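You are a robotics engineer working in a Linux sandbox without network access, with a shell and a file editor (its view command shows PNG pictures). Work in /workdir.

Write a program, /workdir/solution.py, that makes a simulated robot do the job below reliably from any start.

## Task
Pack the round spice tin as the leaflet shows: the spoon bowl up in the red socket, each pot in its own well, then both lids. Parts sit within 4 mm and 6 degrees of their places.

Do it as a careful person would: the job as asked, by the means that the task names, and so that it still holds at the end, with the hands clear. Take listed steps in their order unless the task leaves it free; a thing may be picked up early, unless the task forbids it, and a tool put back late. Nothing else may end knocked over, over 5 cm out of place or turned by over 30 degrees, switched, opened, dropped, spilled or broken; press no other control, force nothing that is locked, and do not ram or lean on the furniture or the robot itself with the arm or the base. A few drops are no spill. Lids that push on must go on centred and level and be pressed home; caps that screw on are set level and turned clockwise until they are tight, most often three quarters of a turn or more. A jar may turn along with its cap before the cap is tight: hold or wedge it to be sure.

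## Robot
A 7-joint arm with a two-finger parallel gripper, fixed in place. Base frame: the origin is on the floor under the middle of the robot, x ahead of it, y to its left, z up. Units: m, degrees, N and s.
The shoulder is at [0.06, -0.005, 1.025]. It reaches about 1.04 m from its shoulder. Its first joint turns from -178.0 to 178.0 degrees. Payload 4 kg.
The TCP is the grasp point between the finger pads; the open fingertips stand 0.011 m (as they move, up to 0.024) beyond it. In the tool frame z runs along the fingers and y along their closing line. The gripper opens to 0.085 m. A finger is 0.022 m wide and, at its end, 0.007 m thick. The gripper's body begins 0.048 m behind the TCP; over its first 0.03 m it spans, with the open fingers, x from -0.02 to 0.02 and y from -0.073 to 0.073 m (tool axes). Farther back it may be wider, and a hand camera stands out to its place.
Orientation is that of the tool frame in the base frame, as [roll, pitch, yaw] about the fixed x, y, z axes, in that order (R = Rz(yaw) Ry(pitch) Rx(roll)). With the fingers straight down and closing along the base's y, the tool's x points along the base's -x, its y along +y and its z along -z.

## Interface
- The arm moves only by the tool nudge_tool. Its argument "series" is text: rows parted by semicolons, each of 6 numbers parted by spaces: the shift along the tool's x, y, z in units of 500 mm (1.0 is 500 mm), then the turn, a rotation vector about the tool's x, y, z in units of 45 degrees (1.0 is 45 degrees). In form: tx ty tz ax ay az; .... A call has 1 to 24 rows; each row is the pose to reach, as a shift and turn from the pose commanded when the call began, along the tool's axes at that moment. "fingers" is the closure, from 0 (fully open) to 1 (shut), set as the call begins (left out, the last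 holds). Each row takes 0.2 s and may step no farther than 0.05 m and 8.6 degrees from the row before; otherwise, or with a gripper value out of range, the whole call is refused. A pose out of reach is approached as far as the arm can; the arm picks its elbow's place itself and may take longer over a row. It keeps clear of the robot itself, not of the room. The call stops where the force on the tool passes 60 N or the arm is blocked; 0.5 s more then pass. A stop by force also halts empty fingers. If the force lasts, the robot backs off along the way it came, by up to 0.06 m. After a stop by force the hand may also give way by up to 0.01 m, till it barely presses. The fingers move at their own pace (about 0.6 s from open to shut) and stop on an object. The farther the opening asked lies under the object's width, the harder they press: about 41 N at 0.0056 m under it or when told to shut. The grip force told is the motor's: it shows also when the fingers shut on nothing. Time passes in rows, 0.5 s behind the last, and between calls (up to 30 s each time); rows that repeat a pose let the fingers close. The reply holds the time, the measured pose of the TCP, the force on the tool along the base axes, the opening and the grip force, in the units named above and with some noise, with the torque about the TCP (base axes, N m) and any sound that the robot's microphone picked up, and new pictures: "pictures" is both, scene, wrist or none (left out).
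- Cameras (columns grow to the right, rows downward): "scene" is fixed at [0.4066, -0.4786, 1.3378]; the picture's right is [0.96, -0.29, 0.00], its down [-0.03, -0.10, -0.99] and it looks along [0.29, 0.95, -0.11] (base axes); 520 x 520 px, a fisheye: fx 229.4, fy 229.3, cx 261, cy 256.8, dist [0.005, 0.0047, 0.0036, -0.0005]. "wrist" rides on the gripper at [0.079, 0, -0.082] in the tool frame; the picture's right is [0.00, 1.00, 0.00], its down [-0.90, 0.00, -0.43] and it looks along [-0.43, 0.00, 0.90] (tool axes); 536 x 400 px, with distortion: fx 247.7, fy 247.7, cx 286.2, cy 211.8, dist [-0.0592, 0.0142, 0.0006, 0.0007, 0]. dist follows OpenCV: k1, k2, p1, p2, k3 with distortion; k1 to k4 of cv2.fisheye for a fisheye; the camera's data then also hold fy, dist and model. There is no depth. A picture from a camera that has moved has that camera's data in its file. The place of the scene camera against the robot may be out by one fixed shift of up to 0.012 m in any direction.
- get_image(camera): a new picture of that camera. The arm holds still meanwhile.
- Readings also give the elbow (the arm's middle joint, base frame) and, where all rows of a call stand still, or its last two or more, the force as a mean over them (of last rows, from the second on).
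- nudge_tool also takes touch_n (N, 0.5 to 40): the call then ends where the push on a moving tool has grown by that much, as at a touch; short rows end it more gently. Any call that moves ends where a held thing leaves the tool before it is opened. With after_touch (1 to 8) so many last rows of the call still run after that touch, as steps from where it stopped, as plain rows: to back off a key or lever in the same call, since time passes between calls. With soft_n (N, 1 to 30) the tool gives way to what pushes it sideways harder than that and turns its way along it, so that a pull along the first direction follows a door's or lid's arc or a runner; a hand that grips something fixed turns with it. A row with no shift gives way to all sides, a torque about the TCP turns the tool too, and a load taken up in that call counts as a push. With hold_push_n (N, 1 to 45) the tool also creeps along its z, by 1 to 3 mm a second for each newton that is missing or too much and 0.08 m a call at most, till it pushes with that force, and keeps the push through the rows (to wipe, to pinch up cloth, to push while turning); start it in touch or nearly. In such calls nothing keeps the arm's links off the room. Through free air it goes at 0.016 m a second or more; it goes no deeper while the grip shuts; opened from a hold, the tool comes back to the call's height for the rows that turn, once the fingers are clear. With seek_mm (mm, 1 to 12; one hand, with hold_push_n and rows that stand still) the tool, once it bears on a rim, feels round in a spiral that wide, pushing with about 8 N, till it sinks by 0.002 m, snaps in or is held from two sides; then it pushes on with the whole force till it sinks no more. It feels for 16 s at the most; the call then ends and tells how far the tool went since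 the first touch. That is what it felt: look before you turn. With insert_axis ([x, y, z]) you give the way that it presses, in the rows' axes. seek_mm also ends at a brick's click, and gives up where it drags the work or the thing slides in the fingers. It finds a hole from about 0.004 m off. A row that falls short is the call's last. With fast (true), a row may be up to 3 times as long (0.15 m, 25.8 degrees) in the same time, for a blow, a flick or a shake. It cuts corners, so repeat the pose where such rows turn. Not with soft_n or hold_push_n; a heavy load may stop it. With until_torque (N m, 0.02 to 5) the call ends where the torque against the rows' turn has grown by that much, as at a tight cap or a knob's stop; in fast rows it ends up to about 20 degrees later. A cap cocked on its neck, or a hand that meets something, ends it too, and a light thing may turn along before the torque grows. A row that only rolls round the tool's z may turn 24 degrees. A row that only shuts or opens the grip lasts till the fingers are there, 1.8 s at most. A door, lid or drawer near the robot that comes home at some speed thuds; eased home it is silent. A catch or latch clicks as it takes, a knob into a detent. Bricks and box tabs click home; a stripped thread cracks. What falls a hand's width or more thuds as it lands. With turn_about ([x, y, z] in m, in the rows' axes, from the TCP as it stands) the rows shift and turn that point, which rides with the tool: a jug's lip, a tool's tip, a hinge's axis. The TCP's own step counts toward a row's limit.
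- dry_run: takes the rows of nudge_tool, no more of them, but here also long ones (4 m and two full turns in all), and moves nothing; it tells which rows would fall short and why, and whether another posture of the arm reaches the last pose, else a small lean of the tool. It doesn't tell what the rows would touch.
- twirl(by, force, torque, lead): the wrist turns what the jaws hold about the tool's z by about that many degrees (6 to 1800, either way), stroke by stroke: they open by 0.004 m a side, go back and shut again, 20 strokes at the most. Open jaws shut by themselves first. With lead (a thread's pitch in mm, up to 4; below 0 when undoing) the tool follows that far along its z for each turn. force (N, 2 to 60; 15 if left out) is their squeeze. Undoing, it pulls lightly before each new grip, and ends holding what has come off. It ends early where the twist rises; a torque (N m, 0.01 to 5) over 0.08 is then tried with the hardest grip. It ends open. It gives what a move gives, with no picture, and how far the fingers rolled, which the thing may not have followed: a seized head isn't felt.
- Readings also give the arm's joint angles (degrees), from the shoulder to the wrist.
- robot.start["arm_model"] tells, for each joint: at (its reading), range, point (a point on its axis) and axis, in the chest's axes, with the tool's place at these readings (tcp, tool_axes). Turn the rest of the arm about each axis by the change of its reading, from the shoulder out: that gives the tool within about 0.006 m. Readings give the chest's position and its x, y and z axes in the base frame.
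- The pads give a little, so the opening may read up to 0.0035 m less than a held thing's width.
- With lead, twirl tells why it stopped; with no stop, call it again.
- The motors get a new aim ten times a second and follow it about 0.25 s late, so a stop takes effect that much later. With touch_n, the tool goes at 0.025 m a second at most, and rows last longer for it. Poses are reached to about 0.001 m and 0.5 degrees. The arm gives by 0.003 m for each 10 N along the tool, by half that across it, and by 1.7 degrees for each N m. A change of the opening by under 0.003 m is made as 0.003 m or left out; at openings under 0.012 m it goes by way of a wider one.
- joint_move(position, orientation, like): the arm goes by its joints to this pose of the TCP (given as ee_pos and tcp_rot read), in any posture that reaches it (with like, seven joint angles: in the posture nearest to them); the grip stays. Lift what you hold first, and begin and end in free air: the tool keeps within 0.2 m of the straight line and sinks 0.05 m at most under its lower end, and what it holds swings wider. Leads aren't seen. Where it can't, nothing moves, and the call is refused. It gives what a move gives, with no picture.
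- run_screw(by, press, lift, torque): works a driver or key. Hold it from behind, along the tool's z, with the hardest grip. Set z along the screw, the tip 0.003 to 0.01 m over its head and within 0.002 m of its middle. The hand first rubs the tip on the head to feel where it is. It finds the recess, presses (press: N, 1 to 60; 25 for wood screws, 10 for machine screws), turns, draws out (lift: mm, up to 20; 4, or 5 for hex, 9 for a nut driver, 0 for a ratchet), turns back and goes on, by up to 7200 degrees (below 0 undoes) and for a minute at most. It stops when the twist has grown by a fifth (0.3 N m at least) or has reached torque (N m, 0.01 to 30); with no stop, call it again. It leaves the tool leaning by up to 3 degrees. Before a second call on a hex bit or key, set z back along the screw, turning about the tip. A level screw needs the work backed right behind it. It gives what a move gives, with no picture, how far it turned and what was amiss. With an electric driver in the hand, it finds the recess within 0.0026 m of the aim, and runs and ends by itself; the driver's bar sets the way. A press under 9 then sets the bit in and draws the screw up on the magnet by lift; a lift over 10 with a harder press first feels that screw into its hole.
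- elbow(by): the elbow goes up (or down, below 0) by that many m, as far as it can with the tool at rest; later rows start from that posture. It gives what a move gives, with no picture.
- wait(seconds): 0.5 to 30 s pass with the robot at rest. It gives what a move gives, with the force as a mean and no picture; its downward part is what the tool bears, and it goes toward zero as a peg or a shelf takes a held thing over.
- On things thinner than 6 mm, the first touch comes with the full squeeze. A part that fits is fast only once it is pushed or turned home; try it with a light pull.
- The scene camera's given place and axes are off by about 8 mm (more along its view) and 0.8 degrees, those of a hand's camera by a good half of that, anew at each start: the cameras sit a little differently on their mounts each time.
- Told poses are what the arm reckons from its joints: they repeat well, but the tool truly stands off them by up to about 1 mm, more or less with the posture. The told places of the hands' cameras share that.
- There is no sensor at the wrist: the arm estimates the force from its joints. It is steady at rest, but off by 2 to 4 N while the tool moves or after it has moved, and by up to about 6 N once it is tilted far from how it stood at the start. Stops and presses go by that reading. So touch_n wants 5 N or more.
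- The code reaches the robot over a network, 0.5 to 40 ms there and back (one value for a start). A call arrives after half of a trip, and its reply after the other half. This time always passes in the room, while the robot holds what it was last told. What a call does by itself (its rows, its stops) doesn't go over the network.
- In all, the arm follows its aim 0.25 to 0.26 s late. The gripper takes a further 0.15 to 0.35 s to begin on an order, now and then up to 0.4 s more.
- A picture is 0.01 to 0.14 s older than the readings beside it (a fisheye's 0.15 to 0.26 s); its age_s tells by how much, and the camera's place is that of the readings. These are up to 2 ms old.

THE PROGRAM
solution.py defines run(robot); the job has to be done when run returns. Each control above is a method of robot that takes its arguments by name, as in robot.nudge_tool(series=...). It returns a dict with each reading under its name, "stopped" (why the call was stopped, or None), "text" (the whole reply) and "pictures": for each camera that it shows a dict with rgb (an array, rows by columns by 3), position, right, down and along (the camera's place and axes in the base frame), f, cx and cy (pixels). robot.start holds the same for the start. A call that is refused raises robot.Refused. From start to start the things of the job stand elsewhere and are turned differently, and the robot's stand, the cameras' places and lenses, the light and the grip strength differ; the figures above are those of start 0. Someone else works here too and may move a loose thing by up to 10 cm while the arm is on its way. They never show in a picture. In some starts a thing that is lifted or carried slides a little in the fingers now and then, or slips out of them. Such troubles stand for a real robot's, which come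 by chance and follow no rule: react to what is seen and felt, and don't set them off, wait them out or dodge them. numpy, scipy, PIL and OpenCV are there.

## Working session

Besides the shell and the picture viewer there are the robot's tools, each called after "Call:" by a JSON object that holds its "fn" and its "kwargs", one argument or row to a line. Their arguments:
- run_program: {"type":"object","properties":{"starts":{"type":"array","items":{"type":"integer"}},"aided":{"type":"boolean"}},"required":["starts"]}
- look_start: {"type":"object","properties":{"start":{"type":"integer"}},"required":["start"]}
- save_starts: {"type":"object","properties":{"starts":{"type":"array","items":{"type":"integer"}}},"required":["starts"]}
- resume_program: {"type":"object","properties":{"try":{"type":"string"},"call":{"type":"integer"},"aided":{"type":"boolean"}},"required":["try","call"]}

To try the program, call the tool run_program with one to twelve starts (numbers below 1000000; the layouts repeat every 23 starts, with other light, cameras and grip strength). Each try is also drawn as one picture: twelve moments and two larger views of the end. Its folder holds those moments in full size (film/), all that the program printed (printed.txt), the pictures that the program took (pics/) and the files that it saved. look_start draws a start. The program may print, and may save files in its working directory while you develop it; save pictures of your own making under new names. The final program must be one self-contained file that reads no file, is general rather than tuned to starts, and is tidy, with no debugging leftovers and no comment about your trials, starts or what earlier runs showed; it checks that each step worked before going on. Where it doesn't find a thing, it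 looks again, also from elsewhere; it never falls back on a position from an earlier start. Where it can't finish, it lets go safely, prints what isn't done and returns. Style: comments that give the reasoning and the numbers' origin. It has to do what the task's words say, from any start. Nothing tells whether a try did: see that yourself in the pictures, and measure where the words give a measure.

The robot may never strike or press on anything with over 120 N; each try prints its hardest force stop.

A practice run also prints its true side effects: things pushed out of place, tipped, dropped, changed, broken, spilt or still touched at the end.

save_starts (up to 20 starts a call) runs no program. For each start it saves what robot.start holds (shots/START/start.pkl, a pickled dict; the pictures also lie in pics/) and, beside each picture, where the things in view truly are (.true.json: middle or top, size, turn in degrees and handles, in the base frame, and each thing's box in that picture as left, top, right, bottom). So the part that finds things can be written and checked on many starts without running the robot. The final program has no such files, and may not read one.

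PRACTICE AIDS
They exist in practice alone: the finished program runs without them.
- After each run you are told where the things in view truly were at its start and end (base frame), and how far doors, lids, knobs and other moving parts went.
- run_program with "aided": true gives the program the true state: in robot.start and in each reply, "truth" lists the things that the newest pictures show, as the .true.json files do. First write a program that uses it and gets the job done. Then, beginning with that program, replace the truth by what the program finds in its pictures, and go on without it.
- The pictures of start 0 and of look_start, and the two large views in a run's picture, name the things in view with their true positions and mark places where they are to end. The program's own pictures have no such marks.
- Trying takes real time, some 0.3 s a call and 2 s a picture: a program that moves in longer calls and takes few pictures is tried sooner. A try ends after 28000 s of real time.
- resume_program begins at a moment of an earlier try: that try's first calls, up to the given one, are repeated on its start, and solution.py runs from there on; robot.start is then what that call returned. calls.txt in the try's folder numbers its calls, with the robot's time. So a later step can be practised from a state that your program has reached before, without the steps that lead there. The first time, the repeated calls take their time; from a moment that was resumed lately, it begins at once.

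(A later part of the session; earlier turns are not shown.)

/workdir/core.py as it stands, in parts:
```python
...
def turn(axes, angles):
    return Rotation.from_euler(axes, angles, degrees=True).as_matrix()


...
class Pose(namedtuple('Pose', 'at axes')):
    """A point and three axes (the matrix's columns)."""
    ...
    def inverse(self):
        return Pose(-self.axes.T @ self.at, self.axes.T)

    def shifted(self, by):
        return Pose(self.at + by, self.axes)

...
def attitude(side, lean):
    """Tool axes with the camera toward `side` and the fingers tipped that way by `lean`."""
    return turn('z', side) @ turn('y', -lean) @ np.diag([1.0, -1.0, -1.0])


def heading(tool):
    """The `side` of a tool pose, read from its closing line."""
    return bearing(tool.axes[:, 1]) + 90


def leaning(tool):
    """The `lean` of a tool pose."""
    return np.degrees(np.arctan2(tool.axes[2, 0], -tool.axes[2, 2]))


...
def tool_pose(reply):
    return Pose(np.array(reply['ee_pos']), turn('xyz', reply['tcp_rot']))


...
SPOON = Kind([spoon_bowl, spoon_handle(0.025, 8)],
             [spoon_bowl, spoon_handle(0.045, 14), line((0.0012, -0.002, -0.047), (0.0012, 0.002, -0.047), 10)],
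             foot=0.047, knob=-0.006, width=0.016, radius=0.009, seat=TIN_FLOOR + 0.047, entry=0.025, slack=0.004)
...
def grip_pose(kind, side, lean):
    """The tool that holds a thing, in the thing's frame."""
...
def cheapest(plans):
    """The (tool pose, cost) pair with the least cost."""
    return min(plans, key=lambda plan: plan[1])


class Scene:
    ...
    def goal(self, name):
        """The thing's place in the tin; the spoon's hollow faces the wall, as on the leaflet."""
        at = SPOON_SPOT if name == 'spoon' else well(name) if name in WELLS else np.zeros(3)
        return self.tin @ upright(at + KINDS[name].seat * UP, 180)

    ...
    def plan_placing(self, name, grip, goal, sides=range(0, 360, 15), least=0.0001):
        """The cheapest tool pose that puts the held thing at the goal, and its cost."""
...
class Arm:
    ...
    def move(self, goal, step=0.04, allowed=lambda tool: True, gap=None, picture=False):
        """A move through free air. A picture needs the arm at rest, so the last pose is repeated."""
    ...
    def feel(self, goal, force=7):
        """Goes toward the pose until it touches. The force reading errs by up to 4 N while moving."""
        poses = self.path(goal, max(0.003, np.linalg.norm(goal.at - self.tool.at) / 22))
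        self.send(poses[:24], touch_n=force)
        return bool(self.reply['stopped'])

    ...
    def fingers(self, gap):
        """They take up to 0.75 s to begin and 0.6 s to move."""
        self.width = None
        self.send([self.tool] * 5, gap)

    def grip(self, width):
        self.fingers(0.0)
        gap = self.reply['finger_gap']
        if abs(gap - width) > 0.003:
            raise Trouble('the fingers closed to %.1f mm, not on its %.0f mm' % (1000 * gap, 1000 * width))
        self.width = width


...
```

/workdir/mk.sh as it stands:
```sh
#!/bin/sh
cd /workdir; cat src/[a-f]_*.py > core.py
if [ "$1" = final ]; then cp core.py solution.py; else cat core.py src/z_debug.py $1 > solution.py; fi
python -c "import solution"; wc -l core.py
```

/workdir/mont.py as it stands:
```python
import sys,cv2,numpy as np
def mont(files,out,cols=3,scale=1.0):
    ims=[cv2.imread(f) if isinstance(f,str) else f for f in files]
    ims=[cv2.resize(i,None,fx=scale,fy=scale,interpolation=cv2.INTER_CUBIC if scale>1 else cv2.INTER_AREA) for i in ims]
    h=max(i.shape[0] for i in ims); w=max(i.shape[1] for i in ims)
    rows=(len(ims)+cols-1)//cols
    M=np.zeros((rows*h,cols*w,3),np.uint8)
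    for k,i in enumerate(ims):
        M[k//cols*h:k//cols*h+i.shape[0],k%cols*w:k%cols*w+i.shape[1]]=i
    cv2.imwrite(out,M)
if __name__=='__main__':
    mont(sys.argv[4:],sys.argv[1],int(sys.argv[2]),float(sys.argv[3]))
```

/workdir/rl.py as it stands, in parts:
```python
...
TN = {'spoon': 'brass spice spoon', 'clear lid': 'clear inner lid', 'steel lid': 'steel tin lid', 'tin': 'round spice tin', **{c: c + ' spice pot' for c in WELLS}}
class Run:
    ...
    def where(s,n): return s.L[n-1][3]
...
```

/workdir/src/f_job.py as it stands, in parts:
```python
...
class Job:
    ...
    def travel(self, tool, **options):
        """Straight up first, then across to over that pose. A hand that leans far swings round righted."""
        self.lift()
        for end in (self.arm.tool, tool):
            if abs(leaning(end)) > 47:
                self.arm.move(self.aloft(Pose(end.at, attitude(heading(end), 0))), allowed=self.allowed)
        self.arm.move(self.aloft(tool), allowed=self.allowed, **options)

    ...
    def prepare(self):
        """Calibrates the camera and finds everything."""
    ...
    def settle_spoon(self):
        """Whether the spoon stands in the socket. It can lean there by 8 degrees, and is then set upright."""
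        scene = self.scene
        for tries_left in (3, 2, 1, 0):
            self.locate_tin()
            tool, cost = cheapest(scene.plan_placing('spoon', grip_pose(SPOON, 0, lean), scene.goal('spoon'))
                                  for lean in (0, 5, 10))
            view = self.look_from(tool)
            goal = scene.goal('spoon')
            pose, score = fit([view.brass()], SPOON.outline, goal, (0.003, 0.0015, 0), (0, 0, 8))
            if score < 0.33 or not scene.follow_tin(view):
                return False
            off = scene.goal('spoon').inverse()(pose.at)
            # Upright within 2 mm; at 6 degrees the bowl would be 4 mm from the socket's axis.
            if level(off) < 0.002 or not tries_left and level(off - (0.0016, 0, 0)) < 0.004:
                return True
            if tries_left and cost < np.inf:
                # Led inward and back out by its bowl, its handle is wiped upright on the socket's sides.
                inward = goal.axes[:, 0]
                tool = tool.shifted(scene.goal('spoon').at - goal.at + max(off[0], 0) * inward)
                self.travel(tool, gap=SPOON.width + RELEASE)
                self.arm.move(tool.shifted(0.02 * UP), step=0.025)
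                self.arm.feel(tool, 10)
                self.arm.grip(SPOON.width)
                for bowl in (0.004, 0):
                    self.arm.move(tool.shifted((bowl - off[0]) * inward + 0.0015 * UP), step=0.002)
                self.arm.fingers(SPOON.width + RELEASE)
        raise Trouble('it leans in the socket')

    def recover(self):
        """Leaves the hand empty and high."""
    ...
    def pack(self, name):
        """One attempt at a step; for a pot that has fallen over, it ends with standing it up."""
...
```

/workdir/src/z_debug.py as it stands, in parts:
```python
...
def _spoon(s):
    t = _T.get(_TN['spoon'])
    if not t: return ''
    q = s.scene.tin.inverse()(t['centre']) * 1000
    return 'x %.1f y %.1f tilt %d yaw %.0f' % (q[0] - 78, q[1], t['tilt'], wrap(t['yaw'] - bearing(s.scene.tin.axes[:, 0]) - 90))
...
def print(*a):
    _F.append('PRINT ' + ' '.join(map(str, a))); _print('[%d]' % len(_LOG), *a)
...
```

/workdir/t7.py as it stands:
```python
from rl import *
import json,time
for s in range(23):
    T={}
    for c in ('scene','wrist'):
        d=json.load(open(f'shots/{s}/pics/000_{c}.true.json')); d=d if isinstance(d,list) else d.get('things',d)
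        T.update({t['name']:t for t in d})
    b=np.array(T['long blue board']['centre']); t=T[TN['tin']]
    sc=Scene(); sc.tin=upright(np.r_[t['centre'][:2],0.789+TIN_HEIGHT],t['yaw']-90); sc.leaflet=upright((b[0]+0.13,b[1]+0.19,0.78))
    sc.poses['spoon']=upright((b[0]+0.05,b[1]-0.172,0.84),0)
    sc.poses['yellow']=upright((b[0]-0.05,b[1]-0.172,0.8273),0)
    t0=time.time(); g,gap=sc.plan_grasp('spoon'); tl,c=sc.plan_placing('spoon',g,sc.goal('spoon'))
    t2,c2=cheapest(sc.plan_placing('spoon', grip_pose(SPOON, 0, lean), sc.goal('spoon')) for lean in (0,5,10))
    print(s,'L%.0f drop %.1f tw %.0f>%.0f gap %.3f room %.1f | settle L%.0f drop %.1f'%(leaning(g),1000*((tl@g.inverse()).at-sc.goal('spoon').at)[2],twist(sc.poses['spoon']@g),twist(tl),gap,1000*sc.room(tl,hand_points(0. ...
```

```bash
cd /workdir && python - <<'E'
s=open('t7.py').read()
s=s.replace("b=np.array(T['long blue board']['centre']); t=T[TN['tin']]","t=T[TN['tin']]; b=np.array(T['long blue board']['centre']) if 'long blue board' in T else np.array([round((t['centre'][0]-0.018)*20)/20+0.018,round((t['centre'][1]-0.024)*20)/20+0.044])")
open('t7.py','w').write(s)
E
python t7.py
```

```text
0 L-5 drop 4.5 tw 2>-17 gap 0.038 room 0.7 | settle L0 drop 8.5 0.1
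1 L-5 drop 4.5 tw 7>-14 gap 0.038 room 0.7 | settle L0 drop 8.5 0.1
2 L-5 drop 4.5 tw -3>156 gap 0.038 room 0.7 | settle L0 drop 8.5 0.1
3 L-5 drop 4.5 tw -3>81 gap 0.038 room 0.7 | settle L0 drop 8.5 0.1
4 L0 drop 8.5 tw 11>-3 gap 0.038 room 0.5 | settle L0 drop 8.5 0.2
5 L-5 drop 4.5 tw 2>-15 gap 0.038 room 0.7 | settle L0 drop 8.5 0.1
6 L0 drop 8.5 tw 11>-3 gap 0.038 room 0.5 | settle L0 drop 8.5 0.2
7 L-5 drop 4.5 tw 2>-14 gap 0.038 room 0.7 | settle L0 drop 8.5 0.1
8 L-5 drop 4.5 tw -3>-20 gap 0.038 room 0.7 | settle L0 drop 8.5 0.2
9 L-5 drop 4.5 tw -3>-22 gap 0.038 room 0.7 | settle L0 drop 8.5 0.2
10 L-5 drop 4.5 tw 12>-4 gap 0.038 room 0.7 | settle L0 drop 8.5 0.1
11 L-5 drop 4.5 tw 2>-14 gap 0.038 room 0.7 | settle L0 drop 8.5 0.2
12 L-5 drop 4.5 tw 6>-8 gap 0.038 room 0.7 | settle L0 drop 8.5 0.1
13 L-5 drop 4.5 tw -8>-28 gap 0.038 room 0.7 | settle L0 drop 8.5 0.1
14 L-5 drop 4.5 tw 2>-15 gap 0.038 room 0.7 | settle L0 drop 8.5 0.1
15 L-5 drop 4.5 tw 7>-9 gap 0.038 room 0.7 | settle L0 drop 8.5 0.1
16 L-5 drop 4.5 tw -8>-28 gap 0.038 room 0.7 | settle L0 drop 8.5 0.1
17 L-5 drop 4.5 tw 11>-3 gap 0.038 room 0.7 | settle L0 drop 8.5 0.1
18 L-5 drop 4.5 tw 11>-3 gap 0.038 room 0.7 | settle L0 drop 8.5 0.1
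19 L-5 drop 4.5 tw -7>-25 gap 0.038 room 0.7 | settle L0 drop 8.5 0.1
20 L-5 drop 4.5 tw 11>-3 gap 0.038 room 0.7 | settle L0 drop 8.5 0.1
21 L-5 drop 4.5 tw 2>-14 gap 0.038 room 0.7 | settle L0 drop 8.5 0.1
22 L-5 drop 4.5 tw -2>79 gap 0.038 room 0.7 | settle L0 drop 8.5 0.1
```

```bash
cd /workdir && sed -i 's/for lean in (0, 5, 10))/for lean in (-10, -5, 0))/' src/f_job.py && cat > x_spoon.py <<'E'
def _until(job, name, n=5):
    for k in range(n):
        try:
            job.pack(name)
            if name in job.scene.packed: return k + 1
        except Trouble as e:
            print(name, e)
            try: job.recover()
            except Trouble as e: print('recover', e); job.recover()
    return 0
def _run(robot):
    job = Job(robot); job.prepare(); sc = job.scene
    rng = np.random.default_rng(int(robot.start['ee_pos'][0] * 1e4))
    for k in range(5):
        n = _until(job, 'spoon')
        print('RES', k, 'attempts', n, _spoon(job))
        if not n or k == 4: break
        sc.packed.clear()
        tool = cheapest(sc.plan_placing('spoon', grip_pose(SPOON, 0, lean), sc.goal('spoon')) for lean in (-10, -5, 0))[0]
        job.travel(tool, gap=0.023); job.arm.feel(tool, 10); job.arm.fingers(0)
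        job.held, job.grip = 'spoon', sc.goal('spoon').inverse() @ job.arm.tool
        home = sc.homes['spoon'].shifted(np.r_[rng.normal(0, 0.002, 2), 0.018 + rng.uniform(0.005, 0.03)])
        t = Pose(home.at, home.axes @ turn('y', 15)) @ job.grip if 0 else Pose(home.at, attitude(rng.uniform(-30, 30), 0) @ job.grip.axes.T) @ job.grip
        job.travel(t); job.arm.move(t, allowed=reachable); job.arm.fingers(0.03); job.arm.fingers(0); job.recover()
E
./mk.sh x_spoon.py
```

```text
1273 core.py
```

Call:
{"fn": "run_program", "kwargs": {
  "starts": [17,13,9,2],
  "aided": true
}}

```text
start 17: the program ran to its end; ended at 340 s after 150 calls; force stops 0; side effects: none; picture: runs/016_start17/film.png
truly, at the start (base frame, m): round spice tin middle [0.618, 0.024, 0.832], turned -90.0 degrees; white spice pot middle [0.692, 0.179, 0.816], turned -90.0 degrees; yellow spice pot middle [0.521, -0.133, 0.816], turned 140.0 degrees; red spice pot middle [0.548, 0.256, 0.816], turned -90.0 degrees; green spice pot middle [0.544, 0.179, 0.816], turned -90.0 degrees; brown spice pot middle [0.688, 0.256, 0.816], turned -90.0 degrees; black spice pot middle [0.618, 0.174, 0.816], turned -90.0 degrees; orange spice pot middle [0.618, 0.251, 0.816], turned -90.0 degrees; brass spice spoon middle [0.668, -0.129, 0.822], turned -90.0 degrees; clear inner lid middle [0.606, 0.432, 0.798], turned -177.0 degrees; steel tin lid middle [0.591, -0.299, 0.807], turned 178.0 degrees; long blue board middle [0.618, 0.044, 0.784], turned -90.0 degrees; spoon rest middle [0.668, -0.128, 0.8], turned -90.0 degrees
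truly, at the end (base frame, m): round spice tin middle [0.576, 0.049, 0.832], turned -90.0 degrees; white spice pot middle [0.692, 0.179, 0.816], turned -90.0 degrees; yellow spice pot middle [0.521, -0.133, 0.816], turned 140.0 degrees; red spice pot middle [0.548, 0.256, 0.816], turned -90.0 degrees; green spice pot middle [0.544, 0.179, 0.816], turned -90.0 degrees; brown spice pot middle [0.688, 0.256, 0.816], turned -90.0 degrees; black spice pot middle [0.618, 0.174, 0.816], turned -90.0 degrees; orange spice pot middle [0.618, 0.251, 0.816], turned -90.0 degrees; brass spice spoon middle [0.626, -0.128, 0.806], turned -55.0 degrees; clear inner lid middle [0.606, 0.432, 0.798], turned -177.0 degrees; steel tin lid middle [0.591, -0.299, 0.807], turned 178.0 degrees; spoon rest middle [0.663, -0.129, 0.8], turned -98.0 degrees; long blue board middle [0.618, 0.044, 0.784], turned -90.0 degrees; teaspoon middle [0.845, -0.16, 0.787], turned -8.0 degrees; foil sachet middle [0.859, -0.04, 0.784], turned -99.0 degrees; sponge middle [0.83, -0.31, 0.796]
truly, parts that move: kettle switch turns from 0 (shut) to 14 (open) degrees: -0 at the start, -0 to -0 on the way, -0 at the end; dial turns from 0 (shut) to 355 (open) degrees: 0 at the start, 0 to 0 on the way, 0 at the end
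[39] RES 0 attempts 1 x 1.4 y -0.6 tilt 0 yaw -4
[100] spoon it would not go in
[101] recover it slipped out of the fingers
[114] spoon the fingers closed to 4.8 mm, not on its 16 mm
[126] spoon the fingers closed to 4.8 mm, not on its 16 mm
[137] spoon the fingers closed to 4.8 mm, not on its 16 mm
[148] spoon the fingers closed to 4.8 mm, not on its 16 mm
[150] RES 1 attempts 0 x -126.9 y 177.4 tilt 59 yaw 35

start 13: the program ran to its end; ended at 426 s after 114 calls; force stops 0; side effects: none; picture: runs/016_start13/film.png
truly, at the start (base frame, m): round spice tin middle [0.568, 0.224, 0.832], turned -90.0 degrees; white spice pot middle [0.642, 0.379, 0.816], turned -90.0 degrees; yellow spice pot middle [0.673, 0.087, 0.816], turned 7.0 degrees; red spice pot middle [0.471, 0.454, 0.816], turned 60.0 degrees; green spice pot middle [0.47, 0.365, 0.816], turned -176.0 degrees; brown spice pot middle [0.638, 0.456, 0.816], turned -90.0 degrees; black spice pot middle [0.568, 0.374, 0.816], turned -90.0 degrees; orange spice pot middle [0.568, 0.451, 0.816], turned -90.0 degrees; brass spice spoon middle [0.618, 0.071, 0.822], turned -90.0 degrees; clear inner lid middle [0.568, 0.604, 0.798], turned -90.0 degrees; steel tin lid middle [0.529, -0.095, 0.807], turned 129.0 degrees
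truly, at the end (base frame, m): round spice tin middle [0.568, 0.224, 0.832], turned -90.0 degrees; white spice pot middle [0.642, 0.379, 0.816], turned -90.0 degrees; red spice pot middle [0.471, 0.454, 0.816], turned 60.0 degrees; green spice pot middle [0.47, 0.365, 0.816], turned -176.0 degrees; brown spice pot middle [0.638, 0.456, 0.816], turned -90.0 degrees; black spice pot middle [0.568, 0.374, 0.816], turned -90.0 degrees; orange spice pot middle [0.568, 0.451, 0.816], turned -90.0 degrees; clear inner lid middle [0.568, 0.604, 0.798], turned -90.0 degrees; steel tin lid middle [0.529, -0.095, 0.807], turned 129.0 degrees; long blue board middle [0.568, 0.244, 0.784], turned -90.0 degrees; spoon rest middle [0.618, 0.072, 0.8], turned -90.0 degrees; foil sachet middle [0.809, 0.16, 0.784], turned -99.0 degrees; spice leaflet middle [0.78, 0.44, 0.913], turned -90.0 degrees
truly, parts that move: dial turns from 0 (shut) to 355 (open) degrees: 0 at the start, 0 to 0 on the way, 0 at the end
[29] RES 0 attempts 1 x 0.6 y -0.9 tilt 0 yaw 1
[61] spoon the fingers closed to 0.0 mm, not on its 16 mm
[90] spoon it was not found
[99] spoon the fingers closed to 0.0 mm, not on its 16 mm
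[112] spoon there is no way there
[114] spoon there is no way there
[114] RES 1 attempts 0 x -115.1 y 155.8 tilt 36 yaw 7

start 9: the program ran to its end; ended at 431 s after 120 calls; force stops 0; side effects: none; picture: runs/016_start9/film.png
truly, at the start (base frame, m): round spice tin middle [0.568, 0.174, 0.832], turned -90.0 degrees; white spice pot middle [0.642, 0.329, 0.816], turned -90.0 degrees; yellow spice pot middle [0.518, 0.022, 0.816], turned -90.0 degrees; red spice pot middle [0.474, 0.432, 0.816], turned -170.0 degrees; green spice pot middle [0.471, 0.324, 0.816], turned -81.0 degrees; brown spice pot middle [0.638, 0.406, 0.816], turned -90.0 degrees; black spice pot middle [0.724, 0.069, 0.807], turned -159.0 degrees; orange spice pot middle [0.568, 0.401, 0.816], turned -90.0 degrees; clear inner lid middle [0.568, 0.554, 0.798], turned -90.0 degrees; steel tin lid middle [0.552, -0.219, 0.807], turned -92.0 degrees; long blue board middle [0.568, 0.194, 0.784], turned -90.0 degrees; spoon rest middle [0.618, 0.022, 0.8], turned -90.0 degrees
truly, at the end (base frame, m): round spice tin middle [0.566, 0.174, 0.832], turned -90.0 degrees; white spice pot middle [0.642, 0.329, 0.816], turned -90.0 degrees; yellow spice pot middle [0.518, 0.022, 0.816], turned -90.0 degrees; red spice pot middle [0.474, 0.432, 0.816], turned -170.0 degrees; green spice pot middle [0.471, 0.324, 0.816], turned -81.0 degrees; brown spice pot middle [0.638, 0.406, 0.816], turned -90.0 degrees; black spice pot middle [0.724, 0.069, 0.807], turned -159.0 degrees; orange spice pot middle [0.568, 0.401, 0.816], turned -90.0 degrees; brass spice spoon middle [0.583, 0.021, 0.805], turned -89.0 degrees; clear inner lid middle [0.568, 0.554, 0.798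], turned -90.0 degrees; steel tin lid middle [0.552, -0.219, 0.807], turned -92.0 degrees; spoon rest middle [0.618, 0.022, 0.8], turned -90.0 degrees; long blue board middle [0.568, 0.194, 0.784], turned -90.0 degrees; sponge middle [0.78, -0.16, 0.796]; teaspoon middle [0.796, -0.004, 0.787], turned -4.0 degrees; foil sachet middle [0.809, 0.11, 0.784], turned -99.0 degrees
truly, parts that move: dial turns from 0 (shut) to 355 (open) degrees: 0 at the start, 0 to 0 on the way, 0 at the end
[29] spoon it is not in the socket
[48] spoon it was not found
[74] spoon the fingers closed to 0.0 mm, not on its 16 mm
[88] RES 0 attempts 4 x 1.3 y 1.5 tilt 0 yaw -0
[104] spoon there is no room or reach for the hand
[108] spoon there is no room or reach for the hand
[112] spoon there is no room or reach for the hand
[116] spoon there is no room or reach for the hand
[120] spoon there is no room or reach for the hand
[120] RES 1 attempts 0 x -94.7 y 154.0 tilt 119 yaw 1

start 2: the program ran to its end; ended at 250 s after 81 calls; force stops 0; side effects: none; picture: runs/016_start2/film.png
truly, at the start (base frame, m): round spice tin middle [0.53, 0.195, 0.832], turned 86.0 degrees; white spice pot middle [0.642, 0.329, 0.816], turned -90.0 degrees; yellow spice pot middle [0.518, 0.022, 0.816], turned -90.0 degrees; red spice pot middle [0.498, 0.406, 0.816], turned -90.0 degrees; green spice pot middle [0.494, 0.329, 0.816], turned -90.0 degrees; brown spice pot middle [0.638, 0.406, 0.816], turned -90.0 degrees; black spice pot middle [0.568, 0.324, 0.816], turned -90.0 degrees; orange spice pot middle [0.568, 0.401, 0.816], turned -90.0 degrees; brass spice spoon middle [0.618, 0.021, 0.822], turned -90.0 degrees; clear inner lid middle [0.568, 0.554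, 0.798], turned -90.0 degrees; steel tin lid middle [0.525, -0.15, 0.807], turned -157.0 degrees; long blue board middle [0.568, 0.194, 0.784], turned -90.0 degrees
truly, at the end (base frame, m): round spice tin middle [0.53, 0.195, 0.832], turned 86.0 degrees; white spice pot middle [0.642, 0.329, 0.816], turned -90.0 degrees; yellow spice pot middle [0.518, 0.022, 0.816], turned -90.0 degrees; red spice pot middle [0.498, 0.406, 0.816], turned -90.0 degrees; green spice pot middle [0.494, 0.329, 0.816], turned -90.0 degrees; brown spice pot middle [0.638, 0.406, 0.816], turned -90.0 degrees; black spice pot middle [0.568, 0.324, 0.816], turned -90.0 degrees; orange spice pot middle [0.568, 0.401, 0.816], turned -90.0 degrees; brass spice spoon middle [0.607, 0.191, 0.822], turned -3.0 degrees; clear inner lid middle [0.568, 0.554, 0.798], turned -90.0 degrees; steel tin lid middle [0.525, -0.15, 0.807], turned -157.0 degrees; long blue board middle [0.568, 0.194, 0.784], turned -90.0 degrees; spoon rest middle [0.618, 0.022, 0.8], turned -90.0 degrees; foil sachet middle [0.809, 0.11, 0.784], turned -99.0 degrees; spice leaflet middle [0.78, 0.39, 0.913], turned -90.0 degrees; teaspoon middle [0.797, 0.003, 0.787], turned -2.0 degrees
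truly, parts that move: dial turns from 0 (shut) to 355 (open) degrees: 0 at the start, 0 to 0 on the way, 0 at the end
[33] spoon the fingers closed to 4.7 mm, not on its 16 mm
[51] spoon the fingers closed to 0.0 mm, not on its 16 mm
[63] spoon the fingers closed to 0.0 mm, not on its 16 mm
[71] spoon the fingers closed to 4.7 mm, not on its 16 mm
[79] spoon the fingers closed to 4.7 mm, not on its 16 mm
[81] RES 0 attempts 0 x -0.2 y -0.1 tilt 4 yaw -89
```

```bash
cd /workdir && sed -n '/^13 /,/^36 /p' runs/016_start2/full.txt | cut -c1-150; echo; sed -n '/^15 /,/^32 /p' runs/016_start9/full.txt | cut -c1-150
```

```text
13 _until>pick>locate>look_down>move t49.1 [0.5617, 0.0199, 0.9824] gap85.3 F[-1.1, -0.8, -0.3]   PIC
   find spoon True [0.2 1.5 0.7] tilt 0/2
   plan_grasp spoon lean -5 twist -3 gap 0.038
14 _until>pick>move t50.7 [0.6255, 0.0221, 0.9577] gap38.4 F[-0.6, -0.9, -0.4]   
15 _until>pick>move t52.2 [0.6246, 0.0232, 0.8858] gap38.4 F[1.8, -1.0, 0.5]   PIC
   confirm spoon True [-0.7 -0.8  0.7] tilt 0/2
16 _until>pick>move t53.2 [0.6238, 0.0205, 0.8784] gap38.4 F[0.3, -1.1, -0.5]   
17 _until>pick>feel t55.5 [0.6242, 0.0204, 0.8533] gap38.4 F[0.1, -0.7, -0.5]   
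18 _until>pick>grip>fingers t57.5 [0.6241, 0.0204, 0.8533] gap15.5 F[0.1, -0.6, -0.4]   
19 _until>pick>lift>move t59.4 [0.6245, 0.0194, 0.9582] gap15.5 F[0.2, -0.4, 0.4]   
20 _until>place>line_up>move t64.7 [0.6034, 0.1908, 0.9573] gap15.2 F[-1.2, -1.8, -0.4]   PIC
      fit follow_load 0.43 [ 0.  -0.3 -1.3] [ 3.9 -0.6  0. ]
   follow_load spoon True [ 0.8  0.6 -0.6] tilt 4/4
      fit follow_tin 0.81 [-0.5  0.1 -0.1] [0. 0. 0.]
   follow_tin True [-0.   0.4  0.7] tilt 0/0
21 _until>place>move t65.7 [0.6024, 0.1901, 0.958] gap15.2 F[-1.7, -0.6, -1.2]   
22 _until>place>feel t70.8 [0.6027, 0.1897, 0.8864] gap15.2 F[-0.6, -0.9, 1.1]   
23 _until>place>move t71.9 [0.6026, 0.1897, 0.8865] gap15.2 F[-0.7, -0.9, 1.0]   PIC
      fit follow_load 0.64 [0.  0.2 0.9] [-0.1 -0.7 -0. ]
   follow_load spoon True [1.4 0.3 0.6] tilt 1/0
      fit follow_tin 0.81 [ 0.1  0.1 -0.2] [0. 0. 0.]
   follow_tin True [0.1 0.5 0.7] tilt 0/0
24 _until>place>move t72.9 [0.6023, 0.1895, 0.8837] gap15.2 F[-0.8, -1.3, 0.3]   
25 _until>place>feel t75.0 [0.6027, 0.1901, 0.8595] gap15.2 F[-0.4, -0.9, 0.4]   
26 _until>place>let_go>fingers t76.9 [0.6026, 0.19, 0.8595] gap23.2 F[-0.4, -0.9, 0.5]   
27 _until>place>let_go>lift>move t78.4 [0.6022, 0.1904, 0.924] gap23.2 F[-0.3, -1.3, -0.6]   
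28 _until>settle_spoon>locate_tin>look_down>move t83.4 [0.4785, 0.1743, 0.9477] gap84.9 F[-0.5, -2.0, 0.8]   PIC
      fit orient_tin 0.51 [ 0.2  0.2 -0.1] [ 0.  0. -0.]
   orient_tin True [0.3 0.2 0.5] tilt 0/0 yaw 86.4/86.0
29 _until>settle_spoon>move t88.4 [0.602, 0.1892, 0.9228] gap84.9 F[0.1, -1.7, 0.2]   PIC
      fit settle_spoon 0.59 [-0.1 -2.4  0. ] [  0.    0.  -11.7]
      fit follow_tin 0.81 [-0.3  0.4 -0. ] [0. 0. 0.]
   follow_tin True [0.  0.6 0.5] tilt 0/0
30 _until>settle_spoon>move t89.9 [0.6017, 0.1911, 0.923] gap23.2 F[-0.1, -2.9, -0.2]   
31 _until>settle_spoon>move t91.0 [0.6018, 0.1911, 0.8742] gap23.2 F[0.3, -1.6, 0.3]   
32 _until>settle_spoon>feel t92.9 [0.6017, 0.1912, 0.8552] gap23.2 F[0.0, -1.9, 0.4]   
33 _until>settle_spoon>grip>fingers t95.0 [0.6018, 0.191, 0.8556] gap4.7 F[-0.1, -1.8, 0.9]   
PRINT spoon the fingers closed to 4.7 mm, not on its 16 mm
34 _until>recover>fingers t97.0 [0.6018, 0.1911, 0.8556] gap12.1 F[-0.5, -0.9, 0.4]   
35 _until>recover>lift>move t98.5 [0.6017, 0.1909, 0.9228] gap12.1 F[-1.2, -0.3, -0.8]   
36 _until>settle_spoon>locate_tin>look_down>move t103.4 [0.4784, 0.1731, 0.947] gap85.3 F[0.0, -1.1, -1.2]   PIC

15 _until>pick>move t51.5 [0.6251, 0.0235, 0.8861] gap38.4 F[-0.3, 0.7, 1.0]   PIC
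   confirm spoon True [-0.5  0.4  1. ] tilt 0/2
16 _until>pick>move t52.5 [0.6238, 0.0209, 0.8789] gap38.4 F[-0.9, 0.4, 0.5]   
17 _until>pick>feel t54.8 [0.6245, 0.0217, 0.8539] gap38.4 F[-1.1, 0.9, 0.7]   
18 _until>pick>grip>fingers t56.9 [0.6245, 0.0217, 0.8539] gap14.9 F[-1.2, 0.7, 0.9]   
19 _until>pick>lift>move t58.9 [0.6243, 0.0215, 0.9578] gap14.9 F[0.5, -0.2, -0.9]   
20 _until>place>line_up>move t61.0 [0.4954, 0.1751, 0.9577] gap14.9 F[0.5, -0.1, -0.2]   PIC
      fit follow_load 0.66 [ 0.   0.1 -1. ] [ 1.8 -1.6  0. ]
   follow_load spoon True [-1.   0.9 -0.2] tilt 3/1
      fit follow_tin 0.82 [-0.3 -0.3 -0.3] [0. 0. 0.]
   follow_tin True [0.3 1.1 1. ] tilt 0/0
21 _until>place>move t62.0 [0.4963, 0.175, 0.9585] gap14.9 F[0.1, 0.0, -0.1]   
22 _until>place>feel t67.2 [0.4964, 0.1758, 0.8862] gap14.9 F[0.1, -0.1, 0.8]   
23 _until>place>move t68.3 [0.4966, 0.1759, 0.8866] gap14.9 F[0.0, -0.1, 0.8]   PIC
      fit follow_load 0.63 [0.  0.1 0.9] [-0.4 -0.2  0. ]
   follow_load spoon True [-0.7  0.5  0.8] tilt 0/2
      fit follow_tin 0.79 [ 0.3  0.1 -0.4] [0. 0. 0.]
   follow_tin True [-0.1  1.1  1. ] tilt 0/0
24 _until>place>move t69.3 [0.4953, 0.1759, 0.884] gap14.9 F[0.4, -0.5, 1.3]   
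25 _until>place>feel t71.6 [0.4961, 0.1752, 0.8591] gap14.9 F[1.4, -1.0, 1.1]   
26 _until>place>let_go>fingers t73.5 [0.4961, 0.1752, 0.8592] gap22.9 F[1.2, -0.7, 1.2]   
27 _until>place>let_go>lift>move t75.0 [0.496, 0.1753, 0.9236] gap22.9 F[0.3, 2.2, -0.4]   
28 _until>settle_spoon>locate_tin>look_down>move t76.8 [0.5151, 0.1553, 0.9484] gap85.3 F[0.5, 0.5, 1.0]   PIC
      fit orient_tin 0.46 [-0.1 -0.2  0.1] [ 0.  0. -0.]
   orient_tin True [0.1 1.1 1. ] tilt 0/0 yaw -90.1/-90.0
29 _until>settle_spoon>move t78.6 [0.4963, 0.1756, 0.9235] gap85.3 F[-1.0, 0.2, -0.1]   PIC
      fit settle_spoon 0.33 [ 8.  -0.2  0. ] [0.  0.  0.5]
   settle_spoon False x -2.9 y 1.2 tilt 9 yaw 0
PRINT spoon it is not in the socket
30 _until>settle_spoon>locate_tin>look_down>move t80.4 [0.5153, 0.1565, 0.948] gap85.3 F[-1.0, 0.4, 0.7]   PIC
      fit orient_tin 0.49 [-0.  -0.3  0.1] [0. 0. 0.]
   orient_tin True [-0.3  1.2  0.9] tilt 0/0 yaw -90.0/-90.0
31 _until>settle_spoon>move t82.3 [0.4966, 0.1755, 0.923] gap85.3 F[0.6, 1.1, 0.5]   PIC
      fit settle_spoon 0.33 [ 7.9 -0.6  0. ] [ 0.   0.  -1.3]
   settle_spoon False x -3.3 y 1.2 tilt 9 yaw 0
32 _until>pick>locate>look_down>move t84.3 [0.4363, 0.1532, 0.9884] gap85.3 F[0.0, 1.2, -0.7]   PIC
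```

```bash
cd /workdir && cat > t15.py <<'E'
import sys
from rl import *
R=Run(sys.argv[1]); a,b=int(sys.argv[2]),int(sys.argv[3]); name=sys.argv[4] if len(sys.argv)>4 else 'spoon'
for n in range(a,b+1):
    r=R.L[n-1][2]; t=[t for t in r.get('truth',[]) if t['name']==TN[name]]
    tool=tool_pose(r)
    print(n,R.where(n)[-28:],'gap %.1f f %.0f'%(r['finger_gap']*1000,r['finger_force']),'head %.0f lean %.0f'%(heading(tool),leaning(tool)),*([t[0]['centre'],t[0]['yaw'],t[0]['tilt'],'in tool',np.round(tool.inverse()(t[0]['centre'])*1000,1)] if t else []))
E
python t15.py 016_start2 17 33; python t15.py 016_start9 17 29
```

```text
17 _until>pick>feel gap 38.4 f 0 head 2 lean -5 [0.618, 0.021, 0.822] -90.0 2 in tool [-3.4 -0.9 31.7]
18 _until>pick>grip>fingers gap 15.5 f 29 head 2 lean -5 [0.618, 0.021, 0.822] -90.0 3 in tool [-3.3 -0.9 31.7]
19 _until>pick>lift>move gap 15.5 f 30 head 2 lean -5 [0.619, 0.02, 0.927] -90.0 3 in tool [-2.7 -0.8 31.6]
20 _until>place>line_up>move gap 15.2 f 30 head 176 lean -5 [0.609, 0.189, 0.926] 79.0 4 in tool [-3.1 -1.6 31.7]
21 _until>place>move gap 15.2 f 30 head 177 lean -6 [0.608, 0.19, 0.927] 80.0 0 in tool [-2.5 -1.9 31.3]
22 _until>place>feel gap 15.2 f 30 head 177 lean -6 [0.608, 0.19, 0.855] 80.0 0 in tool [-2.2 -1.5 31.7]
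23 _until>place>move gap 15.2 f 30 head 177 lean -6 [0.608, 0.19, 0.855] 80.0 0 in tool [-2.3 -1.5 31.8]
24 _until>place>move gap 15.2 f 30 head 177 lean -6 [0.609, 0.19, 0.853] 80.0 1 in tool [-3.2 -1.2 31.2]
25 _until>place>feel gap 15.2 f 30 head 177 lean -6 [0.608, 0.19, 0.828] 79.0 0 in tool [-1.8 -2.  31.8]
26 _until>place>let_go>fingers gap 23.2 f 0 head 177 lean -6 [0.608, 0.191, 0.822] 72.0 4 in tool [-1.2 -1.3 37.9]
27 until>place>let_go>lift>move gap 23.2 f 0 head 177 lean -6 [0.608, 0.191, 0.822] 72.0 4 in tool [  5.5  -6.3 101.8]
28 on>locate_tin>look_down>move gap 84.9 f 0 head 23 lean 13 [0.608, 0.191, 0.822] 72.0 4 in tool [ 93.1  36.  151.3]
29 _until>settle_spoon>move gap 84.9 f 0 head 176 lean -10 [0.608, 0.191, 0.822] 72.0 4 in tool [ 11.9   2.6 100.3]
30 _until>settle_spoon>move gap 23.2 f 0 head 176 lean -10 [0.608, 0.191, 0.822] 72.0 4 in tool [ 11.5  -0.1 100.5]
31 _until>settle_spoon>move gap 23.2 f 0 head 176 lean -10 [0.608, 0.191, 0.822] 72.0 4 in tool [ 3.   0.2 52.5]
32 _until>settle_spoon>feel gap 23.2 f 0 head 176 lean -10 [0.608, 0.191, 0.822] 72.0 4 in tool [-0.4  0.4 33.8]
33 il>settle_spoon>grip>fingers gap 4.7 f 27 head 176 lean -10 [0.607, 0.191, 0.822] -3.0 3 in tool [ 0.8  0.6 34. ]
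17 _until>pick>feel gap 38.4 f 0 head -0 lean -5 [0.618, 0.021, 0.822] -90.0 2 in tool [-3.7  0.6 32.3]
18 _until>pick>grip>fingers gap 14.9 f 43 head -0 lean -5 [0.618, 0.021, 0.822] -90.0 1 in tool [-3.7  0.6 32.3]
19 _until>pick>lift>move gap 14.9 f 43 head -0 lean -5 [0.619, 0.021, 0.926] -90.0 1 in tool [-2.5  0.4 32.1]
20 _until>place>line_up>move gap 14.9 f 43 head -0 lean -5 [0.49, 0.175, 0.926] -90.0 1 in tool [-2.7  0.1 32. ]
21 _until>place>move gap 14.9 f 43 head 0 lean -7 [0.49, 0.174, 0.927] -90.0 2 in tool [-2.6 -0.1 32. ]
22 _until>place>feel gap 14.9 f 43 head 0 lean -7 [0.49, 0.175, 0.855] -90.0 2 in tool [-2.8 -0.3 31.7]
23 _until>place>move gap 14.9 f 42 head 0 lean -7 [0.49, 0.175, 0.855] -90.0 2 in tool [-2.9 -0.2 32.2]
24 _until>place>move gap 14.9 f 42 head 0 lean -7 [0.488, 0.175, 0.852] -90.0 2 in tool [-3.6 -0.2 32.6]
25 _until>place>feel gap 14.9 f 43 head 0 lean -7 [0.489, 0.174, 0.828] -90.0 2 in tool [-3.4  0.4 31.7]
26 _until>place>let_go>fingers gap 22.9 f 0 head 0 lean -7 [0.493, 0.174, 0.822] -90.0 9 in tool [ 1.3  0.2 37.3]
27 until>place>let_go>lift>move gap 22.9 f 0 head 0 lean -7 [0.493, 0.174, 0.822] -90.0 9 in tool [  8.7  -1.3 101.3]
28 on>locate_tin>look_down>move gap 85.3 f 0 head 19 lean 13 [0.493, 0.174, 0.822] -90.0 9 in tool [-42.7 -25.2 119.8]
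29 _until>settle_spoon>move gap 85.3 f 0 head 0 lean -10 [0.493, 0.174, 0.822] -90.0 9 in tool [ 14.4   2.5 100.5]
```

```bash
cd /workdir && python t15.py 016_start17 47 76 | cut -c1-150; sed -n '/^48 /,/^76 /p' runs/016_start17/full.txt | grep -v "^[0-9]" | cut -c1-120;  python t15.py 016_start13 36 61 | cut -c1-150 | awk 'NR%3==0'; sed -n '/^36 /,/^62 /p' runs/016_start13/full.txt | grep -v "^[0-9]" | cut -c1-120
```

```text
47 fingers gap 0.0 f 34 head -18 lean 0 [0.665, -0.165, 0.791] 114.0 88 in tool [  0.6  39.8 100.7]
48 recover>fingers gap 8.1 f 0 head -18 lean 0 [0.665, -0.165, 0.791] 114.0 88 in tool [  0.7  39.7 100.6]
49 recover>lift>move gap 8.1 f 0 head -18 lean 0 [0.665, -0.165, 0.791] 114.0 88 in tool [  0.4  40.1 129.8]
50 on>locate_tin>look_down>move gap 85.2 f 0 head 3 lean 13 [0.665, -0.165, 0.791] 114.0 88 in tool [ 54.8 190.7 173.7]
51 _until>settle_spoon>move gap 85.2 f 0 head -0 lean -10
52 l>pick>locate>look_down>move gap 85.2 f 0 head -11 lean 13 [0.665, -0.165, 0.791] 114.0 88 in tool [  7.2  38.8 197.2]
53 _until>pick>locate>move gap 85.2 f 0 head 19 lean 40 [0.665, -0.165, 0.791] 114.0 88 in tool [-28.4  31.4 146.6]
54 l>pick>locate>look_down>move gap 85.2 f 0 head -16 lean 14 [0.665, -0.165, 0.791] 114.0 88 in tool [ 34.2 -11.7 157.9]
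55 _until>pick>locate>move gap 85.2 f 0 head 14 lean 40 [0.665, -0.165, 0.791] 114.0 88 in tool [  4.9  -2.9 173.5]
56 _until>pick>move gap 38.4 f 0 head 204 lean 4 [0.665, -0.165, 0.791] 114.0 88 in tool [-33.5  -0.9 170.5]
57 _until>pick>move gap 38.4 f 0 head 204 lean 4 [0.665, -0.165, 0.791] 114.0 88 in tool [-26.5  -0.8  64.5]
58 _until>pick>move gap 38.4 f 0 head 204 lean 4 [0.665, -0.165, 0.791] 114.0 88 in tool [-26.1  -0.5  57.7]
59 _until>pick>feel gap 38.4 f 0 head 204 lean 4 [0.665, -0.165, 0.791] 114.0 88 in tool [-23.2  -0.8  19.8]
60 _until>pick>grip>fingers gap 14.8 f 43 head 204 lean 4 [0.665, -0.164, 0.791] 114.0 88 in tool [-23.8   0.6  21.4]
61 _until>pick>lift>move gap 14.8 f 43 head 204 lean 4 [0.664, -0.164, 0.94] 114.0 88 in tool [-23.8   0.5  21.7]
62 _until>swing_spoon>move gap 14.8 f 43 head -30 lean -0 [0.55, 0.064, 0.942] -121.0 93 in tool [-23.6  -0.3  21.4]
63 _until>swing_spoon>move gap 14.8 f 43 head -30 lean 60 [0.575, 0.049, 0.927] -120.0 32 in tool [-24.4  -0.3  21.6]
64 _until>swing_spoon>move gap 14.8 f 43 head -30 lean 60 [0.575, 0.049, 0.884] -120.0 33 in tool [-24.2  -0.7  21.1]
65 _until>swing_spoon>feel gap 14.8 f 43 head -30 lean 60 [0.496, 0.094, 0.884] -119.0 8 in tool [-18.7  -0.2  33.1]
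66 ntil>place>line_up>lift>move gap 14.8 f 43 head -30 lean 60 [0.495, 0.095, 0.925] -119.0 8 in tool [-18.8   0.1  33.1]
67 _until>place>line_up>move gap 14.8 f 43 head -30 lean 0 [0.463, 0.114, 0.931] -120.0 52 in tool [-18.5  -0.3  32.8]
68 _until>place>line_up>move gap 14.8 f 43 head -0 lean 5 [0.526, 0.025, 0.929] -90.0 48 in tool [-18.2  -0.4  33.4]
69 up>locate_tin>look_down>move gap 14.8 f 43 head 3 lean 5 [0.502, 0.019, 0.962] -87.0 48 in tool [-17.8  -0.8  32.7]
70 up>locate_tin>look_down>move gap 14.8 f 43 head 6 lean 5 [0.461, 0.037, 0.961] -84.0 48 in tool [-18.   -0.   33.3]
71 _until>place>line_up>move gap 14.8 f 42 head 1 lean 5 [0.484, 0.048, 0.93] -89.0 48 in tool [-18.6  -0.5  32.7]
72 _until>place>move gap 14.8 f 43 head 1 lean 5 [0.484, 0.049, 0.931] -89.0 47 in tool [-18.1  -0.7  32.8]
73 _until>place>feel gap 14.8 f 43 head 1 lean 5 [0.48, 0.048, 0.876] -88.0 95 in tool [-24.    0.5  17.9]
74 _until>place>move gap 14.8 f 42 head 1 lean 5 [0.48, 0.048, 0.877] -88.0 95 in tool [-23.9   0.5  16.9]
75 ntil>place>line_up>lift>move gap 14.8 f 42 head 1 lean 5 [0.478, 0.048, 0.942] -88.0 95 in tool [-24.1  -0.   17.5]
76 ntil>place>line_up>lift>move gap 14.8 f 43 head 1 lean 5 [0.48, 0.049, 0.944] -88.0 95 in tool [-24.   -0.3  17.4]
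      fit orient_tin 0.41 [-0.2 -0.2  0.2] [ 0.   0.  -0.1]
   orient_tin True [ 0.1 -0.  -0.7] tilt 0/0 yaw -90.3/-90.0
      fit settle_spoon 0.15 [ 1.4 -4.6  0. ] [0.  0.  0.5]
   settle_spoon False x -126.7 y 188.7 tilt 88 yaw -156
   find_fallen spoon [-0.7  0.3  1.9] tilt 88/88
   find spoon True [-0.7  0.3  1.9] tilt 88/88
   find_fallen spoon [-0.1  0.4  0.3] tilt 86/88
   find spoon True [-0.1  0.4  0.3] tilt 86/88
   confirm spoon True [-0.1  0.4  0.4] tilt 86/88
   plan_grasp spoon lean 90 twist -140 gap 0.038
   confirm spoon True [-0.1  0.4  0.6] tilt 86/88
      fit follow_load 0.22 [ 0.   1.3 -0.5] [-0.8 -1.  -0. ]
   follow_load spoon False [11.6 -0.5 -4.5] tilt 0/48
      fit follow_tin 0.11 [ 0.8 -0.3  0.3] [0. 0. 0.]
   follow_tin False [ 41.1 -25.   -0.7] tilt 0/0
      fit orient_tin 0.37 [ 0.4 -0.3  0.1] [ 0.   0.  -0.7]
   orient_tin True [-0.2 -0.2 -0.5] tilt 0/0 yaw -89.5/-90.0
      fit follow_load 0.21 [0.  0.3 1.4] [-4.7  6.8 -0. ]
   follow_load spoon False [12.1 -0.4 -5.2] tilt 0/48
      fit follow_tin 0.72 [ 0.1 -0.3  0.2] [0. 0. 0.]
   follow_tin True [-0.3  0.1 -0.5] tilt 0/0
      fit follow_load 0.17 [ 0.  -0.  -3.4] [ 4.4 -7.8 -0. ]
   follow_load spoon False [ 18.8   0.7 -20.4] tilt 0/95
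38 recover>fingers gap 8.0 f 0 head 12 lean 0 [0.605, 0.067, 0.828] -83.0 36 in tool [-16.6   3.4  70.3]
41 _until>settle_spoon>move gap 85.2 f 0 head -0 lean -10
44 l>pick>locate>look_down>move gap 85.2 f 0 head 4 lean 13 [0.605, 0.067, 0.828] -83.0 36 in tool [-95.  -29.6  76.8]
47 _until>pick>locate>move gap 85.2 f 0 head 40 lean 40
50 _until>pick>locate>move gap 85.2 f 0 head -0 lean 24 [0.605, 0.067, 0.828] -83.0 36 in tool [-47.6 353.8 318.9]
53 l>pick>locate>look_down>move gap 85.2 f 0 head 10 lean 13 [0.605, 0.067, 0.828] -83.0 36 in tool [-209.2   22.9   54.3]
56 _until>pick>locate>move gap 85.2 f 0 head 33 lean 40
59 _until>pick>move gap 37.6 f 0 head -7 lean 16
      fit orient_tin 0.50 [-0.1 -0.1 -0.1] [0.  0.  0.1]
   orient_tin True [-0.1 -1.2 -0.5] tilt 0/0 yaw -90.1/-90.0
      fit settle_spoon 0.06 [-0.   4.3  0. ] [ 0.   0.  -2.1]
   settle_spoon False x -115.2 y 155.8 tilt 36 yaw 7
   find_fallen spoon [150.2 -22.4 -42.6] tilt 100/36
   find spoon True [150.2 -22.4 -42.6] tilt 100/36
   find_fallen spoon [242.9  82.2 -41.2] tilt 88/36
   find spoon True [242.9  82.2 -41.2] tilt 88/36
   find_fallen spoon [205.2 -30.4 -35.3] tilt 82/36
   find spoon True [205.2 -30.4 -35.3] tilt 82/36
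   find_fallen spoon [149.  -23.5 -43.4] tilt 93/36
   find spoon True [149.  -23.5 -43.4] tilt 93/36
   find_fallen spoon [243.8  82.3 -42.3] tilt 88/36
   find spoon True [243.8  82.3 -42.3] tilt 88/36
   find_fallen spoon [205.9 -30.7 -35.5] tilt 84/36
   find spoon True [205.9 -30.7 -35.5] tilt 84/36
   find_fallen spoon [204.7 -30.5 -35.1] tilt 86/36
   find spoon True [204.7 -30.5 -35.1] tilt 86/36
   confirm spoon True [204.6 -30.5 -34.7] tilt 84/36
   plan_grasp spoon lean 100 twist -10 gap 0.038
   confirm spoon True [204.7 -30.1 -35.7] tilt 84/36
PRINT spoon the fingers closed to 0.0 mm, not on its 16 mm
```

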